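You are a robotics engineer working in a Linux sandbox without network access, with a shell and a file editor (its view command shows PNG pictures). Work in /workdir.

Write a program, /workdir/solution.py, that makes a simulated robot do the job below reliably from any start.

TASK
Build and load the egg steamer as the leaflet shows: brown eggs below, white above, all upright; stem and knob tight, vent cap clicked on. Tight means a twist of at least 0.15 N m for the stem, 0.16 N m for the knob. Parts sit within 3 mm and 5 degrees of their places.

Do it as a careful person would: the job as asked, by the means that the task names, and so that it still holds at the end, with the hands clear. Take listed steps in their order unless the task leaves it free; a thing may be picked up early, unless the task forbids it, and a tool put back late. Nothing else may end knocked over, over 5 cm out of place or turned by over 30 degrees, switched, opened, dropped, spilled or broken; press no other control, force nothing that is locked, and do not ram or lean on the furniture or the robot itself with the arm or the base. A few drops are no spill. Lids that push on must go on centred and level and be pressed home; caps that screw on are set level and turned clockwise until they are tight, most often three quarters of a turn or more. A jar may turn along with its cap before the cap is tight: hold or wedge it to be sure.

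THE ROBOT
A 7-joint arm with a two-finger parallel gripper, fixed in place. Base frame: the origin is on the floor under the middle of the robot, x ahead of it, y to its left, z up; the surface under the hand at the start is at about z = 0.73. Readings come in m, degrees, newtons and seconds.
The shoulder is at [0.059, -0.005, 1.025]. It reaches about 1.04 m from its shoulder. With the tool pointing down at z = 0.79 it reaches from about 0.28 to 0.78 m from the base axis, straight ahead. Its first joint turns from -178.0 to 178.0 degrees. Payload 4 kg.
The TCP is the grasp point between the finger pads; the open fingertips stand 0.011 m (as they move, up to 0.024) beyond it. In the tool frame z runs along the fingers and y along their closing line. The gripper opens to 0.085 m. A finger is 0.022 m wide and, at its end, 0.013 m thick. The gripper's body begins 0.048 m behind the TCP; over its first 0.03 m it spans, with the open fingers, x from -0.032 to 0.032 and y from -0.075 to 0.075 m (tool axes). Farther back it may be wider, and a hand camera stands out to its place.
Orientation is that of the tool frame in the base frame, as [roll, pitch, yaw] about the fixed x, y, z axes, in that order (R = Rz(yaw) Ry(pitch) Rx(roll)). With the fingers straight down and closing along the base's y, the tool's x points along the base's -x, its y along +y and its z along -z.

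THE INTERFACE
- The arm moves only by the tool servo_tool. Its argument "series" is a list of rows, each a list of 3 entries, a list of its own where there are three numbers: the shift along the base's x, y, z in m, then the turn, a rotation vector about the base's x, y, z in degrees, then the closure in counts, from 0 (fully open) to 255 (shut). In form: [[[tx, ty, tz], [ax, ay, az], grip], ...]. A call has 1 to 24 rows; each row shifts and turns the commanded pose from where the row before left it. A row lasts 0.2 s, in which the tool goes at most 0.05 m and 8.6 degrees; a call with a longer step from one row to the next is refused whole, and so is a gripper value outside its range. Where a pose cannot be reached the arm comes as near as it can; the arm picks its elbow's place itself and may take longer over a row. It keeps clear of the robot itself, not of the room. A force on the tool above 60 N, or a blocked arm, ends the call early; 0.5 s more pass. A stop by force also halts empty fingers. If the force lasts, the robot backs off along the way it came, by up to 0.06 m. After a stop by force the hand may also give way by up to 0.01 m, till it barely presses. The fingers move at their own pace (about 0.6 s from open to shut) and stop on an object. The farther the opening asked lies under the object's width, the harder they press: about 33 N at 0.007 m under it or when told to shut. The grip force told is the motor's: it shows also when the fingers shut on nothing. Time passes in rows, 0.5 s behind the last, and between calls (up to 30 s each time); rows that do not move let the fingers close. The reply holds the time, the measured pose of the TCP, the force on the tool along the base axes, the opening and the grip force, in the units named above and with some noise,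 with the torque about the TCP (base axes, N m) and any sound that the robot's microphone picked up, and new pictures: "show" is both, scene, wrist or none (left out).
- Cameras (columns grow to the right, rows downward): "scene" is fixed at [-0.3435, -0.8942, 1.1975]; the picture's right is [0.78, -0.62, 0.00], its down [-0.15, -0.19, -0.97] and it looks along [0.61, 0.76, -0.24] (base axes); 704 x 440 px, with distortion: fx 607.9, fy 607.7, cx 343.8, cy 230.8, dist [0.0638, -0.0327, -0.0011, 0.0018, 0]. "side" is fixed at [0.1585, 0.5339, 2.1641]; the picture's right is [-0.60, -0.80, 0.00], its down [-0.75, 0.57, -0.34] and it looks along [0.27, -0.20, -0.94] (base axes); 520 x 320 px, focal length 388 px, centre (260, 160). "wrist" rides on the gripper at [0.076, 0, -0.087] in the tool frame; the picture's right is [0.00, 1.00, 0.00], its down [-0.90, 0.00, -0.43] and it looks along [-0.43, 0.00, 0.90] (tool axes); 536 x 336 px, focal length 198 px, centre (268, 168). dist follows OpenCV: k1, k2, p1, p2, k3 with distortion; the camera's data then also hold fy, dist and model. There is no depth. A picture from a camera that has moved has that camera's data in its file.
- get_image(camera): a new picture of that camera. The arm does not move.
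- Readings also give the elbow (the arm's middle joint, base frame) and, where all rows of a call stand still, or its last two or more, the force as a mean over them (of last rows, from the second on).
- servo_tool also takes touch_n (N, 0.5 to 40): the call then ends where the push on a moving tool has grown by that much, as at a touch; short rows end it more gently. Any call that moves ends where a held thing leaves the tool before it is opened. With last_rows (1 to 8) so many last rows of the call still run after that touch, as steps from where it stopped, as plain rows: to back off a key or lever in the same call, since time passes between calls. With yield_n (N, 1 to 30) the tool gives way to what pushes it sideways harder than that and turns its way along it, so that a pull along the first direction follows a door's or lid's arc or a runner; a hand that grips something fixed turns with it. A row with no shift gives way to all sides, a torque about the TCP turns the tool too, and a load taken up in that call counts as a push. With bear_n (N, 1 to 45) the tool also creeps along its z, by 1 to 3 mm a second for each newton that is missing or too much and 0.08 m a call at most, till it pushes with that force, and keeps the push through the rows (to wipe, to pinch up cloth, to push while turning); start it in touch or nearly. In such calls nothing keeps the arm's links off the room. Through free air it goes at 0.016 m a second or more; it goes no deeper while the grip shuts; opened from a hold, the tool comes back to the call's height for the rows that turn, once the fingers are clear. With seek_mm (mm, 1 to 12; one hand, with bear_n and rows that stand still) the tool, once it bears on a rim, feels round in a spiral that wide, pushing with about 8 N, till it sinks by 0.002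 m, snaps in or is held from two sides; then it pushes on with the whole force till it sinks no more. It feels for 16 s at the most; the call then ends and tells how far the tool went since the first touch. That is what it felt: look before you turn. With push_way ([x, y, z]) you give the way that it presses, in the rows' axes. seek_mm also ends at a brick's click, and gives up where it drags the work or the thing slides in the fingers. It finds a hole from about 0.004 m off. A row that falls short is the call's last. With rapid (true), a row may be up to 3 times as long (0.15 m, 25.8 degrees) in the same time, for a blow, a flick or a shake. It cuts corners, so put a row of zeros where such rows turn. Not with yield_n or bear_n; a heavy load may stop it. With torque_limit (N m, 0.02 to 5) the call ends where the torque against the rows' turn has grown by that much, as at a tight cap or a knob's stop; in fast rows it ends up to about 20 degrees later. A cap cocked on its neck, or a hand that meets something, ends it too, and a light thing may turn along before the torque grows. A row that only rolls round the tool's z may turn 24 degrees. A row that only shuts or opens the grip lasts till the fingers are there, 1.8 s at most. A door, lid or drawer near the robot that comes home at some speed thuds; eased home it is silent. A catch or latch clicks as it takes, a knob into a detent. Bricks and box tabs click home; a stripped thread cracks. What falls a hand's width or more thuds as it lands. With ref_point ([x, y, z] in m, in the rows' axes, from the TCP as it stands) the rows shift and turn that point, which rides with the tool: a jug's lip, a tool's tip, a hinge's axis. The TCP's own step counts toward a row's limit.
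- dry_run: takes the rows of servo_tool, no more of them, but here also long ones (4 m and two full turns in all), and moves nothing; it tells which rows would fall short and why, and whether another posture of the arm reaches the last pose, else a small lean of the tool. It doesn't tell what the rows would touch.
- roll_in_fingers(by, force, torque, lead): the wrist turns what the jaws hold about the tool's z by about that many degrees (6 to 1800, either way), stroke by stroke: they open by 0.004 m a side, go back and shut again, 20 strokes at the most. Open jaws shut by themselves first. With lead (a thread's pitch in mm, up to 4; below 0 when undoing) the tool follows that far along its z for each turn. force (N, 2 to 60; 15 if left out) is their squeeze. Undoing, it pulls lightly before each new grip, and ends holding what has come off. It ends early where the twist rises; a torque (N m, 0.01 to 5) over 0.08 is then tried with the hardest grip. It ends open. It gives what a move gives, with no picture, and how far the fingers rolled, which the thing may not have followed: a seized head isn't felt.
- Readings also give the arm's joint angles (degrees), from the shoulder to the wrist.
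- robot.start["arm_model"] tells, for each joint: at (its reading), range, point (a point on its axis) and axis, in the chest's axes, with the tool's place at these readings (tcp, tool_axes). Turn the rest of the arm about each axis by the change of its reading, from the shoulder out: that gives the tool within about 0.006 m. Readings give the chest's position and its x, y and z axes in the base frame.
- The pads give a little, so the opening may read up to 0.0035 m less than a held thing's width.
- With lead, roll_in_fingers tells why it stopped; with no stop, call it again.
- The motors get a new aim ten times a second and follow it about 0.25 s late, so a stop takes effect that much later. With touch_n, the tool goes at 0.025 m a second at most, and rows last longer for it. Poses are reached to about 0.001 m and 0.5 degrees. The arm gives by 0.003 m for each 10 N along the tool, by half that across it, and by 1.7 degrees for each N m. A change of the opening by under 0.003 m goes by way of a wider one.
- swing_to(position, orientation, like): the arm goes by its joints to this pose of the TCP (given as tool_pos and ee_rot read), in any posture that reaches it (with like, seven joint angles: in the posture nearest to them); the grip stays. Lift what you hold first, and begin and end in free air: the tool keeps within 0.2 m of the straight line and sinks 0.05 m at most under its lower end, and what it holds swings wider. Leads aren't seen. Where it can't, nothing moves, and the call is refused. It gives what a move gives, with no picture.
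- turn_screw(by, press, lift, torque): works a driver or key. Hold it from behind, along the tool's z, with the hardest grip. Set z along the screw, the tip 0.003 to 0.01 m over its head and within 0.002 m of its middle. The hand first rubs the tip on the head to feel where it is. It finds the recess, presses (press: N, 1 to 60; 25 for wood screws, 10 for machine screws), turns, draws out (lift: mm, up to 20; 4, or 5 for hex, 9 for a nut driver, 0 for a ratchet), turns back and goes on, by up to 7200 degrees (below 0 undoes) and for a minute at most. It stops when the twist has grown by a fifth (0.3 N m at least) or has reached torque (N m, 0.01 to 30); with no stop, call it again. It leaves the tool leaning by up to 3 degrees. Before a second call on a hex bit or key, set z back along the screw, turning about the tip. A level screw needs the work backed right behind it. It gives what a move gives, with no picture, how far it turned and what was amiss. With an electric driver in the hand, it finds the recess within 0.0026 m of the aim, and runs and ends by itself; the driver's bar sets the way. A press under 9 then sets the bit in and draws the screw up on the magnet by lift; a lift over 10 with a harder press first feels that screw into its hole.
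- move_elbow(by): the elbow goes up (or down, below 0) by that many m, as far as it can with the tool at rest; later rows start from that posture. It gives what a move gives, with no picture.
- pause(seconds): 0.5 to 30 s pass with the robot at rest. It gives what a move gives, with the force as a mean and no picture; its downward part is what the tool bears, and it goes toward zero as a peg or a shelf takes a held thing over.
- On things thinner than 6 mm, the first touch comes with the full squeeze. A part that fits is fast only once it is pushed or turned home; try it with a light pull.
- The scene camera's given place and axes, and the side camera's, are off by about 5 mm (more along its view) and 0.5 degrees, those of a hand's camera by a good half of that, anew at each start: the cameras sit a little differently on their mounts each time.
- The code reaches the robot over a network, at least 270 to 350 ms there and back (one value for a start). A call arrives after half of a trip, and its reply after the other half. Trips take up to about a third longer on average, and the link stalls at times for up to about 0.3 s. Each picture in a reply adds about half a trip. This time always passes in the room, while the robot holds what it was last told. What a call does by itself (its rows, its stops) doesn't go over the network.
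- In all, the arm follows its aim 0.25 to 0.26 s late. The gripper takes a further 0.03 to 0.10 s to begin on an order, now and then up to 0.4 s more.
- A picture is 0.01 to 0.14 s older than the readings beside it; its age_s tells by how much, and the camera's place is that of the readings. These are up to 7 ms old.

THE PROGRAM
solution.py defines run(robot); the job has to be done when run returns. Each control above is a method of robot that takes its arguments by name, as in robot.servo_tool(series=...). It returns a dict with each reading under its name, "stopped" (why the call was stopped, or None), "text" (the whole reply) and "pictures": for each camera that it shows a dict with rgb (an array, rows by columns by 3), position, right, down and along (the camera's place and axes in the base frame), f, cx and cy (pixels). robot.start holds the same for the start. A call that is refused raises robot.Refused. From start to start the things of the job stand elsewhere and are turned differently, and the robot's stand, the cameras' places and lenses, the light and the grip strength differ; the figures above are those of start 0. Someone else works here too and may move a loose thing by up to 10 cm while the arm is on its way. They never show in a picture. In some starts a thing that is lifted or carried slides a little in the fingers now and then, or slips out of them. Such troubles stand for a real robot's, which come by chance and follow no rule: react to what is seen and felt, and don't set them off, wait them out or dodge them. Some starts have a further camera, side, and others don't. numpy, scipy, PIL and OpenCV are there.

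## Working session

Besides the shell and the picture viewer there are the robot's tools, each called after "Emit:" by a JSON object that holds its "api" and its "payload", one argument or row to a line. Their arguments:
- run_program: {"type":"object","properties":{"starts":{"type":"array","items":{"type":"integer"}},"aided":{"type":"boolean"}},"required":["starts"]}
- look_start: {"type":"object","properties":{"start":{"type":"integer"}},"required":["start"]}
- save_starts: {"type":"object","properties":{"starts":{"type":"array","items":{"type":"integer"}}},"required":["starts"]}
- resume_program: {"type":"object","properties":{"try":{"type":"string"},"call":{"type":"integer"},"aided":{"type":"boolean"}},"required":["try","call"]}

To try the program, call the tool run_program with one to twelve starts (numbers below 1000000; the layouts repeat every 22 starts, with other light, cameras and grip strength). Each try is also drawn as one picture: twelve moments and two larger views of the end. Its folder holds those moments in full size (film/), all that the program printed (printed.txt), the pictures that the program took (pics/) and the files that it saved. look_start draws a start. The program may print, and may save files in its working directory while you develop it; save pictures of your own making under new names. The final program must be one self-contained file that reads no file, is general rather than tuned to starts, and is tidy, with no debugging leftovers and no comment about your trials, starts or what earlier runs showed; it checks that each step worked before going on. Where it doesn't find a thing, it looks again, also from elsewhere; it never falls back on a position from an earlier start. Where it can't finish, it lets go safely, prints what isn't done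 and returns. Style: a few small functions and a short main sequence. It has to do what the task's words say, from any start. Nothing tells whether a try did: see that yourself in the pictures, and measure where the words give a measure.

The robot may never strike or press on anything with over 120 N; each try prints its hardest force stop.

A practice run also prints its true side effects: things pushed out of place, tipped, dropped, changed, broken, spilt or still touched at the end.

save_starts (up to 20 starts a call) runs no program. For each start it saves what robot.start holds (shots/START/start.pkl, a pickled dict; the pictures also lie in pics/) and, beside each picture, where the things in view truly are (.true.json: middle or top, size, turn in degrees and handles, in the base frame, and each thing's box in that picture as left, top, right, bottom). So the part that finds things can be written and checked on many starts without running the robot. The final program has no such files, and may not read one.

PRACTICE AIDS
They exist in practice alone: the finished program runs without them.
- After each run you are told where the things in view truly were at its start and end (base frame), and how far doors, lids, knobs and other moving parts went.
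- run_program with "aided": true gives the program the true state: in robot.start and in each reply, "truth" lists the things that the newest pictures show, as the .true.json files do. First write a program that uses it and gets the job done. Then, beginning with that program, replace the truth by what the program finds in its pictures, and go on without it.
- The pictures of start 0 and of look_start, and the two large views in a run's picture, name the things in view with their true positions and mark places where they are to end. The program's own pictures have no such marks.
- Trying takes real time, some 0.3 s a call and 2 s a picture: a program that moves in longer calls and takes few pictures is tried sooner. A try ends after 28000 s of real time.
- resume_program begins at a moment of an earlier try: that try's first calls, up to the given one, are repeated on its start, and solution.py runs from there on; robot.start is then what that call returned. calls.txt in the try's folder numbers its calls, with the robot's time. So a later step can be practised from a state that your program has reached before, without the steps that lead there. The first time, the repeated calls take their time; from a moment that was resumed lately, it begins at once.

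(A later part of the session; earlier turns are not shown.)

```bash
cd /workdir && cat src/debug.py build.sh resume.py dev.py edit.py; ls runs; ls v | head -50
```

```text
# ======== development only
import pickle, traceback, time, functools, sys
np.set_printoptions(precision=4, suppress=True, linewidth=220)
_LOG, _OUT, _CELL, _TAG = [], [], [], ['']
def _p(*a):
    c = _CELL[0]; _OUT.append('%6.1f ' % c.arm.reply['t'] + ' '.join(str(x) for x in a))
def _true(thing):
    names = {'rack': 'egg rack', 'pan': 'steamer pan', 'dome': 'steamer dome', 'brown egg': 'large egg', 'white egg': 'large egg'}
    T = [t for t in (_LOG[-1]['truth'] or []) if t['name'] == names.get(thing.kind.name, thing.kind.name)] if _LOG else []
    if not T: return ''
    t = min(T, key=lambda t: np.linalg.norm(np.array(t['centre']) - thing.pos))
    return 'TRUE %s yaw %s tilt %s' % (t['centre'], t['yaw'], t['tilt'])
def _d(t): return '%s %s tilt %.1f@%.0f yaw %.1f' % (t.kind.name, t.pos.round(4), t.tilt(), bearing(t.axes[:, 2]), bearing(t.axes[:, 0]))
def _state(c):
    T = c.things; ix = lambda t: T.index(t) if t in T else None
    return dict(things=[(t.kind.name, t.pos.copy(), t.axes.copy()) for t in T], built=[ix(t) for t in c.built], held=c.held and ix(c.held),
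                in_hand=c.held and (c.held.kind.name, c.in_hand.pos.copy(), c.in_hand.axes.copy()), camera=dict(vars(c.camera)), source=c.source, grip=c.arm.grip)
_STATES = {}
class _Robot:
    def __init__(s, r): s.r, s.start, s.Refused, s.n = r, r.start, r.Refused, 0
    def __getattr__(s, name):
        def call(**kw):
            out = getattr(s.r, name)(**kw); s.n += 1; c = _CELL[0]
            if name == 'get_image':
                p = out['pictures']['wrist']
                _LOG.append(dict(tag=_TAG[0], t=c.arm.reply['t'], pictures={'wrist': {**p, 'rgb': cv2.imencode('.png', p['rgb'])[1]}}, truth=out.get('truth'), pose={k: v for k, v in c.arm.reply.items() if k not in ('pictures', 'truth')}, **_state(c)))
                _p('   pic', len(_LOG) - 1, _TAG[0])
            else:
                ex = [l for l in out['text'].split('\n') if l and l.split(':')[0] not in ('t', 'tool_pos', 'ee_rot', 'contact_force', 'moment', 'width', 'finger_force', 'joint angles', 'elbow', 'chest position', 'chest axes', "joints allow a turn about the tool's z of")]
                ex = [l.replace('the force on the tool changed by as much as was asked', 'TOUCH').split('; the commanded')[0] for l in ex]
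                _p('     #%d' % s.n, name.replace('servo_tool', 'st'), len(kw.get('series', [])), {k: v for k, v in kw.items() if k not in ('series', 'position', 'orientation', 'like')} or '', out['tool_pos'], 'F', out['contact_force'], 'Mz', out['moment'][2], 'w', out['width'], out['finger_force'], 'q', np.round(out['joint angles']).astype(int).tolist(), ex or '')
            return out
        return call
def _wrap(owner, name, after=None):
    f = getattr(owner, name) if isinstance(owner, type) else owner[name]
    @functools.wraps(f)
    def g(*a, **k):
        old = _TAG[0]
        if after is None: _TAG[0] = name; _p('>', name, *[x.kind.name if isinstance(x, Thing) else x.name for x in a if isinstance(x, (Thing, Kind))])
        try: r = f(*a, **k)
        finally: _TAG[0] = old
        if after: after(r, *a, **k)
        return r
    setattr(owner, name, g) if isinstance(owner, type) else owner.__setitem__(name, g)
for _n in ('hunt', 'locate', 'reach', 'recover', 'put_back'): _wrap(Cell, _n)
for _n in ('seat_egg', 'inspect'): _wrap(globals(), _n)
def _fit(r, things, views, *a, **k):
    who = sys._getframe(2).f_code.co_name
    if who == 'measure': who = sys._getframe(3).f_code.co_name
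    if who == 'update' and sys._getframe(4).f_code.co_name == 'locate' and sys._getframe(4).f_locals['thing'] is not things[0]:
        if r[0] > 0.5: return
        who = 'neighbour'
    if who not in ('examine', '<listcomp>'): _p('  fit', who, '%dv %dt' % (len(views), len(things)), 'q %.2f' % r[0], _d(r[1][0]), _true(r[1][0]))
_wrap(globals(), 'fit', _fit)
_wrap(globals(), 'search', lambda r, m, v, k, e, l: e < 0.5 and _p('  search', m[0].kind.name, [_d(x[0]) for x in r]))
_wrap(Cell, 'carried', lambda r, c: sys._getframe(2).f_code.co_name in ('check_hold', 'release') and _p('  held', sys._getframe(2).f_code.co_name, _d(r)))
_wrap(Cell, 'plan_grasp', lambda r, c, t, v: _p('  grasp heading %.0f tilt %.0f' % (wrap(bearing(r[:, 0]) - azimuth(t.pos)), between(r[:, 2], -UP))))
_wrap(Cell, 'plan_place', lambda r, c, s, *a: _p('  place heading %.0f tilt %.0f' % (wrap(bearing(r[1][:, 0]) - azimuth(s[r[0]])), between(r[1][:, 2], -UP)), r[2], 'seat', s[r[0]]))
_init = Cell.__init__
RESUME = None
def _cell(s, robot):
    _CELL[:] = [s]; _init(s, robot)
    if RESUME:
        K = {k.name: k for k in LARGE + SMALL}; R = RESUME; A = np.array
        s.things = [Thing(K[n], A(p), A(a)) for n, p, a in R['things']]; s.built = [s.things[i] for i in R['built']]
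        vars(s.camera).update({k: A(v, np.float32) if k == 'table_colour' else A(v) for k, v in R['camera'].items()}); s.arm.grip = R['grip']
        del STEPS[:R['step']]
Cell.__init__ = _cell
_attempt = attempt
def attempt(cell, step, *a):
    name = [i for i, s in enumerate(_ALL) if s[1:] == (step, *a) and i not in _STATES and i >= (RESUME['step'] if RESUME else 0)]
    if name:
        _TAG[0] = step.__name__; _p('=== step', name[0], _ALL[name[0]][0], 'after call', cell.arm.robot.n); _STATES[name[0]] = dict(_state(cell), call=cell.arm.robot.n + (RESUME['call'] if RESUME else 0), step=name[0])
    return _attempt(cell, step, *a)
_ALL = list(STEPS)
_print = print
def print(*a): _p('!!', *a); _print('%.0f' % _CELL[0].arm.reply['t'], *[str(x)[:90] for x in a])
_run = run
def run(robot):
    t0 = time.time()
    try: _run(_Robot(robot))
    except Exception: _p(traceback.format_exc()); _print(traceback.format_exc()[-700:])
    open('trace.txt', 'w').write('\n'.join(_OUT)); pickle.dump(_LOG, open('log.pkl', 'wb')); pickle.dump(_STATES, open('states.pkl', 'wb')); _print('wall %.0f' % (time.time() - t0))
#!/bin/bash
# ./build.sh [final]
cd /workdir; cat src/arm.py src/shapes.py src/vision.py src/job.py > solution.py
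[ "$1" = final ] || cat src/debug.py >> solution.py
python3 -c "import solution" && wc -l solution.py
"""python3 resume.py RUN STEP : appends the saved state to solution.py and prints the call number"""
import pickle,glob,sys,numpy as np
f=glob.glob(f'runs/{sys.argv[1]}*/states.pkl')[0];S=pickle.load(open(f,'rb'))[int(sys.argv[2])]
def plain(x):
    if isinstance(x,dict): return {k:plain(v) for k,v in x.items()}
    if isinstance(x,(list,tuple)): return [plain(v) for v in x]
    return x.tolist() if hasattr(x,'tolist') else x
open('solution.py','a').write('RESUME = %r\n'%plain(S));print(f,'call',S['call'])
import pickle,glob,sys,time
from dataclasses import dataclass
for f in ('arm','shapes','vision','job'): exec(compile(open(f'src/{f}.py').read(),f'src/{f}.py','exec'))
from mont import mont
from truth import truth
np.set_printoptions(precision=4,suppress=True,linewidth=200)
def pose_of(r): return np.array(r['tool_pos']),Rotation.from_euler('xyz',r['ee_rot'],degrees=True).as_matrix()
def mkview(r,cam):
    p,R=pose_of(r['pose']);v=View(r['pictures']['wrist'],cam,[p+b@R.T for b in finger_pieces(r['pose']['width'])]);v.reply=r;return v
def loadlog(f,cam=None):
    cam=cam or Camera();L=pickle.load(open(f,'rb'))
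    V=[]
    for t,r in L:
        v=mkview(r,cam);v.tag=t;V.append(v)
    return cam,V
def table_colour(cam,V,racks):
    S=[]
    for v in V:
        for c in racks:
            px=v.project(lathe((0.1,0),at=np.r_[c[:2],cam.table]));S.append(sample(v.rgb,px)[sample(v.clear,px)>0.99])
    cam.table_colour=np.median(np.vstack(S),0)
    for v in V:v.sort_colours()
def draw(v,things=(),scale=3,edges=True):
    im=cv2.resize(v.rgb[:,:,::-1].astype(np.uint8),None,fx=scale,fy=scale,interpolation=cv2.INTER_CUBIC)
    for t in things:
        for p in v.project(t.place(outline(v,t)[0])):
            if abs(p).max()<2000: cv2.circle(im,tuple(((p+.5)*scale).astype(int)),1,(255,0,0),-1)
        if edges:
            for p in find_edges(v,t,1.5)[2]: cv2.circle(im,tuple(((p+.5)*scale).astype(int)),1,(0,0,255),-1)
    return im
def crop(v,t,r,size=300,edges=True):
    c=t.place(np.mean(t.kind.bodies[0],0));u=v.project(c);d=((c-v.pos)@v.axes)[2];h=r/d*v.focal;k=size/2/h
    im=cv2.warpAffine(v.rgb[:,:,::-1].astype(np.uint8),np.array([[k,0,size/2-u[0]*k],[0,k,size/2-u[1]*k]]),(size,size),flags=cv2.INTER_CUBIC)
    for P,col in ((v.project(t.place(outline(v,t)[0])),(255,0,0)),(find_edges(v,t,1.5)[2] if edges else [],(0,0,255))):
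        for p in P: cv2.circle(im,tuple(((p-u)*k+size/2).round().astype(int)),1,col,-1)
    return im
NAME={'rack':'egg rack','pan':'steamer pan','dome':'steamer dome','brown egg':'large egg','white egg':'large egg'}
def trues(s,kind): return [t for t in truth(s) if t['name']==NAME.get(kind.name,kind.name)]
def nearest_true(s,t): return min(trues(s,t.kind),key=lambda x:np.linalg.norm(np.array(x['centre'][:2])-t.pos[:2]))
FILES=sorted(glob.glob('runs/01[56]_*/log.pkl'))
def calibrated(f,verbose=False):
    s=int(f.split('start')[1].split('/')[0]);cam,V=loadlog(f)
    S=[v for v in V if v.tag in('wide','survey')]
    B=blobs(RACK,S,[.2,0],.9);table_colour(cam,V,B[:2])
    q,rack=examine(RACK,S,min(B[:2],key=lambda p:np.hypot(*p[:2])))
    C=[v for v in V if v.tag=='cal']
    q2=fit(rack,C+S,[.01,.01,.01,0,0,5],(8,5,3,2,1.5,1.5),cam);cam.table=rack.pos[2]
    if verbose: print(s,len(B),round(q,2),round(q2,2),(cam.shift*1000).round(1),cam.turn.round(2),'rack err',((rack.pos-nearest_true(s,rack)['centre']+.011*UP)*1000).round(1))
    return s,cam,V
KBY={k.name:k for k in LARGE + SMALL}
def load(run,cam=None,only=None):
    """debug log -> list of views; each has .reply (dict), .things, .built, .held as at that time"""
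    f=glob.glob(f'runs/{run}*/log.pkl')[0];V=[]
    for i,r in enumerate(pickle.load(open(f,'rb'))):
        if only is not None and i not in only: V.append(None);continue
        p=r['pictures']['wrist'];p['rgb']=cv2.imdecode(p['rgb'],1)
        c=cam
        if c is None: c=Camera();vars(c).update(r['camera'])
        v=mkview(r,c);v.tag=r['tag'];v.things=[Thing(KBY[t[0]],t[1],t[2]) for t in r['things']]
        v.built=[v.things[i] for i in r['built']] if 'built' in r else [t for t,u in zip(v.things,r['things']) if u[3]]
        v.held=None
        if r['in_hand']:
            P,R=pose_of(r['pose']);n,a,b=r['in_hand'];v.held=Thing(KBY[n],P+R@a,R@b)
            del v.things[r['held'] if 'held' in r else [u[4] for u in r['things']].index(True)]
        V.append(v)
    return V
def bgr(v): return v.rgb[:,:,::-1].astype(np.uint8)
def desc(t): return '%s %s tilt %.1f@%.0f yaw %.1f' % (t.kind.name, t.pos.round(4), t.tilt(), bearing(t.axes[:, 2]), bearing(t.axes[:, 0]))
def true_of(v,t):
    T=[u for u in v.reply['truth'] or [] if u['name']==NAME.get(t.kind.name,t.kind.name)]
    return min(T,key=lambda u:np.linalg.norm(np.array(u['centre'])-t.pos)) if T else None
def fake_cell(cam,things=(),built=()):
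    c=Cell.__new__(Cell);c.camera=cam;c.things=list(things);c.built=list(built);c.overview=[];c.held=None;return c
def unpack(r):
    r=dict(r);p=dict(r['pictures']['wrist']);p['rgb']=cv2.imdecode(p['rgb'],1);r['pictures']={'wrist':p}
    c=Camera();vars(c).update(r['camera']);v=mkview(r,c);v.things=[Thing(KBY[t[0]],t[1],t[2]) for t in r['things']]
    v.built=[v.things[i] for i in r['built']];v.held=None
    if r['in_hand']:
        P,R=pose_of(r['pose']);n,a,b=r['in_hand'];v.held=Thing(KBY[n],P+R@a,R@b);del v.things[r['held']]
    return v
def sub(f,*pairs):
    s=open(f).read()
    for a,b in pairs:
        assert s.count(a)==1,(f,a,s.count(a))
        s=s.replace(a,b)
    open(f,'w').write(s)
def cut(f,a,b,new):
    s=open(f).read();i=s.index(a);j=s.index(b,i) if b else len(s)
    open(f,'w').write(s[:i]+new+s[j:])
003_start18
004_start18
005_start18
006_start18
007_start18
008_start18
009_start18
010_start18
011_start18
012_start18
013_start0
013_start1
013_start14
013_start5
013_start6
013_start7
015_start23
016_start22
016_start24
016_start27
016_start28
016_start29
016_start32
016_start35
016_start36
016_start40
016_start43
017_start22
018_start22
019_start22
020_start22
021_start22
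022_start45
022_start46
022_start47
022_start48
022_start49
022_start50
022_start51
022_start58
023_start46
024_start46
025_start46
026_start46
027_start46
028_start44
028_start52
028_start53
028_start54
028_start55
028_start56
028_start57
028_start59
028_start60
028_start61
028_start62
028_start63
a.png
b.png
cols.pkl
d0.png
d1.png
held.pkl
inspect.pkl
leaf.png
s0.png
s1.png
scene.png
side.png
t19.pkl
w0.png
w1.png
wrist.png
```

```bash
cd /workdir && for s in 44 52 53; do echo "--- $s"; sed 's/ q \[[^]]*\]//' runs/028_start$s/trace.txt | awk '/step 13/{f=1} f' | head -24 | cut -c1-260; done
```

```text
--- 44
1701.8 === step 13 pressing the vent cap home after call 713
1701.8      #714 st 2  [0.5936, 0.0709, 0.9771] F [-0.2, 0.5, 0.5] Mz 0.0 w 0.0472 0.0 
1703.1      #715 st 1  [0.5925, 0.0709, 0.9745] F [-0.3, 0.8, -0.1] Mz 0.02 w 0.0472 0.1 
1704.2      #716 st 1  [0.5924, 0.0707, 0.9746] F [-0.8, -0.1, 0.6] Mz 0.03 w 0.0 17.5 ['mean force: [-0.01, -0.1, -0.04]']
1705.7      #717 st 1  [0.5909, 0.0717, 0.951] F [-0.1, 0.3, 0.5] Mz -0.03 w 0.0 17.8 
1706.7      #718 st 1  [0.5922, 0.0724, 0.9483] F [0.1, -0.4, 0.0] Mz 0.03 w 0.0 17.2 
1707.9      #719 st 1  [0.5928, 0.0711, 0.9491] F [-0.8, -0.4, 0.1] Mz 0.01 w 0.0 17.5 
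1709.0      #720 st 1  [0.5915, 0.0715, 0.9498] F [-0.5, -0.7, 0.2] Mz -0.01 w 0.0 17.6 
1710.1      #721 st 1  [0.5924, 0.0711, 0.9482] F [0.1, -0.4, 0.1] Mz 0.0 w 0.0 17.7 
1711.1      #722 st 21 {'touch_n': 22} [0.5928, 0.0708, 0.9433] F [-3.2, -0.7, 14.1] Mz -0.01 w 0.0 12.5 ['heard: snap']
1716.2 !! Setback: the vent cap is not on the dome
1716.2 > recover
1716.2      #723 st 1  [0.5927, 0.0707, 0.9438] F [-0.6, -0.7, 0.7] Mz 0.01 w 0.0099 0.1 ['mean force: [-0.03, -0.48, 0.91]']
1717.9      #724 st 2  [0.5925, 0.0711, 0.965] F [0.5, 0.2, -0.5] Mz 0.0 w 0.0099 0.1 
1719.2      #725 st 1  [0.5916, 0.072, 0.9756] F [0.0, 0.4, 0.1] Mz 0.02 w 0.0099 0.0 
1720.4      #726 st 1  [0.5918, 0.072, 0.9757] F [1.1, -1.0, -0.3] Mz 0.01 w 0.0 18.2 ['mean force: [-0.19, 0.28, -0.15]']
1721.7      #727 st 1  [0.5925, 0.0711, 0.9508] F [-0.3, -0.8, 0.5] Mz -0.01 w 0.0 18.0 
1722.8      #728 st 1  [0.5921, 0.0712, 0.9497] F [-0.1, -0.7, 0.2] Mz -0.02 w 0.0 17.9 
1724.0      #729 st 24 {'touch_n': 22} [0.592, 0.0718, 0.9435] F [-4.6, 0.1, 16.8] Mz -0.04 w 0.0 12.2 
1729.6 !! Setback: the vent cap is not on the dome
1729.6 > recover
1729.6      #730 st 1  [0.592, 0.072, 0.944] F [0.7, 0.1, 0.9] Mz -0.01 w 0.01 0.1 ['mean force: [0.0, -0.11, 0.86]']
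1731.3      #731 st 2  [0.5922, 0.0713, 0.9643] F [-0.1, 0.8, -0.3] Mz -0.02 w 0.01 0.1 
1732.7      #732 st 1  [0.5927, 0.0708, 0.9764] F [0.5, -0.7, -0.6] Mz 0.04 w 0.01 0.0 
--- 52
1590.7 === step 13 pressing the vent cap home after call 697
1590.7      #698 st 9  [0.5277, 0.1964, 0.9749] F [0.1, -0.7, -0.3] Mz 0.04 w 0.0463 0.1 
1593.3      #699 st 1  [0.5305, 0.1959, 0.9753] F [-0.1, -0.2, 0.3] Mz 0.0 w 0.0463 0.0 
1594.3      #700 st 1  [0.5305, 0.1961, 0.9754] F [0.3, -0.7, 0.0] Mz 0.03 w 0.0001 16.6 ['mean force: [0.18, 0.12, 0.17]']
1595.8      #701 st 1  [0.53, 0.1955, 0.948] F [0.6, 0.7, 0.5] Mz 0.01 w 0.0001 17.1 
1596.8      #702 st 1  [0.5298, 0.1955, 0.9479] F [0.7, 0.4, -0.1] Mz 0.0 w 0.0001 17.2 
1597.8      #703 st 1  [0.5306, 0.1964, 0.9478] F [0.0, -0.1, -0.3] Mz -0.02 w 0.0001 17.2 
1598.9      #704 st 1  [0.5306, 0.1964, 0.9479] F [-0.1, 0.1, 0.1] Mz 0.02 w 0.0001 17.5 
1599.9      #705 st 1  [0.5299, 0.1957, 0.9491] F [-0.3, -0.3, 0.8] Mz 0.0 w 0.0001 16.9 
1600.9      #706 st 24 {'touch_n': 22} [0.5293, 0.1963, 0.9431] F [-5.2, -1.2, 18.5] Mz 0.0 w 0.0001 11.2 ['heard: snap']
1606.6      #707 st 1 {'touch_n': 22} [0.5294, 0.1963, 0.9431] F [-4.8, -1.7, 21.6] Mz 0.0 w 0.0001 11.3 
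1607.6 !! Setback: the vent cap is not on the dome
1607.6 > recover
1607.6      #708 st 1  [0.5295, 0.1976, 0.9438] F [0.7, 1.5, 2.2] Mz -0.01 w 0.0095 0.0 ['mean force: [-0.4, 0.66, 2.05]']
1609.2      #709 st 2  [0.5301, 0.1953, 0.9607] F [0.3, 0.8, -0.4] Mz 0.01 w 0.0099 0.1 
1610.4      #710 st 1  [0.5288, 0.1962, 0.9749] F [0.7, -1.3, -0.4] Mz 0.02 w 0.0099 0.1 
1611.5      #711 st 1  [0.5289, 0.1962, 0.9747] F [0.6, -0.7, 0.4] Mz -0.05 w 0.0 17.1 ['mean force: [0.07, -0.03, 0.1]']
1612.7      #712 st 1  [0.5302, 0.1952, 0.9481] F [0.5, -0.1, 0.1] Mz -0.03 w 0.0 17.1 
1613.7      #713 st 1  [0.5299, 0.1969, 0.9485] F [-0.1, 0.2, -0.3] Mz -0.01 w 0.0 17.2 
1614.7      #714 st 1  [0.5309, 0.1958, 0.9485] F [-0.8, -0.5, -0.4] Mz 0.02 w 0.0 17.3 
1615.8      #715 st 1  [0.529, 0.1959, 0.9482] F [-0.2, 0.1, -0.9] Mz 0.04 w 0.0 16.7 
1616.8      #716 st 1  [0.5299, 0.1966, 0.9485] F [0.5, 0.0, -0.3] Mz 0.0 w 0.0 17.0 
1617.8      #717 st 24 {'touch_n': 22} [0.5307, 0.196, 0.9433] F [-3.8, -2.0, 19.0] Mz 0.04 w 0.0 11.0 
1623.5 !! Setback: the vent cap is not on the dome
--- 53
1524.1 === step 13 pressing the vent cap home after call 643
1524.1      #644 st 6  [0.5211, 0.1324, 0.9745] F [0.2, -0.1, -1.4] Mz -0.03 w 0.0464 0.0 
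1526.2      #645 st 1  [0.5202, 0.1315, 0.9746] F [-0.4, 0.5, -0.4] Mz 0.0 w 0.0464 0.0 
1527.2      #646 st 1  [0.5203, 0.1316, 0.9746] F [1.1, -0.1, 0.5] Mz -0.01 w 0.0 22.2 ['mean force: [0.16, 0.12, -0.07]']
1528.7      #647 st 1  [0.5211, 0.1317, 0.9486] F [0.1, 0.2, -0.1] Mz 0.02 w 0.0 21.8 
1529.8      #648 st 1  [0.5211, 0.1317, 0.949] F [-0.5, -1.3, -1.0] Mz 0.01 w 0.0 21.2 
1530.9      #649 st 1  [0.5203, 0.1324, 0.949] F [0.8, -0.4, 0.2] Mz -0.01 w 0.0 21.9 
1532.0      #650 st 23 {'touch_n': 22} [0.5206, 0.1325, 0.9432] F [-3.6, -0.6, 18.8] Mz 0.02 w 0.0 16.8 ['heard: snap']
1537.4 !! Setback: the vent cap is not on the dome
1537.4 > recover
1537.4      #651 st 1  [0.5217, 0.1331, 0.9436] F [1.3, 0.9, 2.3] Mz 0.0 w 0.0101 0.5 ['mean force: [0.31, -0.03, 2.07]']
1539.1      #652 st 2  [0.5192, 0.1309, 0.9649] F [-0.5, 0.3, 0.1] Mz -0.03 w 0.0101 0.1 
1540.4      #653 st 1  [0.5205, 0.1324, 0.9754] F [0.9, -0.9, -0.6] Mz 0.02 w 0.0101 0.0 
1541.5      #654 st 1  [0.5201, 0.1329, 0.9751] F [0.0, 0.1, 0.3] Mz 0.01 w 0.0 22.0 ['mean force: [0.16, -0.1, -0.21]']
1542.8      #655 st 1  [0.5215, 0.1304, 0.9487] F [-1.0, 0.4, 0.9] Mz -0.01 w 0.0 22.5 
1543.8      #656 st 1  [0.5207, 0.133, 0.949] F [0.3, 0.5, -0.3] Mz 0.0 w 0.0 21.4 
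1544.9      #657 st 1  [0.5208, 0.1328, 0.9489] F [0.2, 0.3, -0.6] Mz 0.0 w 0.0 22.2 
1546.0      #658 st 1  [0.5203, 0.1317, 0.9481] F [-0.7, -0.6, -0.3] Mz 0.01 w 0.0 22.0 
1547.1      #659 st 22 {'touch_n': 22} [0.5207, 0.132, 0.9431] F [-4.4, -2.0, 17.5] Mz -0.01 w 0.0 16.6 
1552.3 !! Setback: the vent cap is not on the dome
1552.3 > recover
1552.3      #660 st 1  [0.5205, 0.1319, 0.9436] F [-0.2, -0.4, 0.8] Mz 0.0 w 0.0102 0.0 ['mean force: [0.12, -0.02, 0.76]']
1554.5      #661 st 2  [0.5205, 0.1321, 0.9648] F [-0.6, 0.1, 0.5] Mz 0.03 w 0.0102 0.1 
1555.7      #662 st 1  [0.5209, 0.1315, 0.9748] F [-0.1, -0.2, -0.5] Mz 0.04 w 0.0102 0.0 
```

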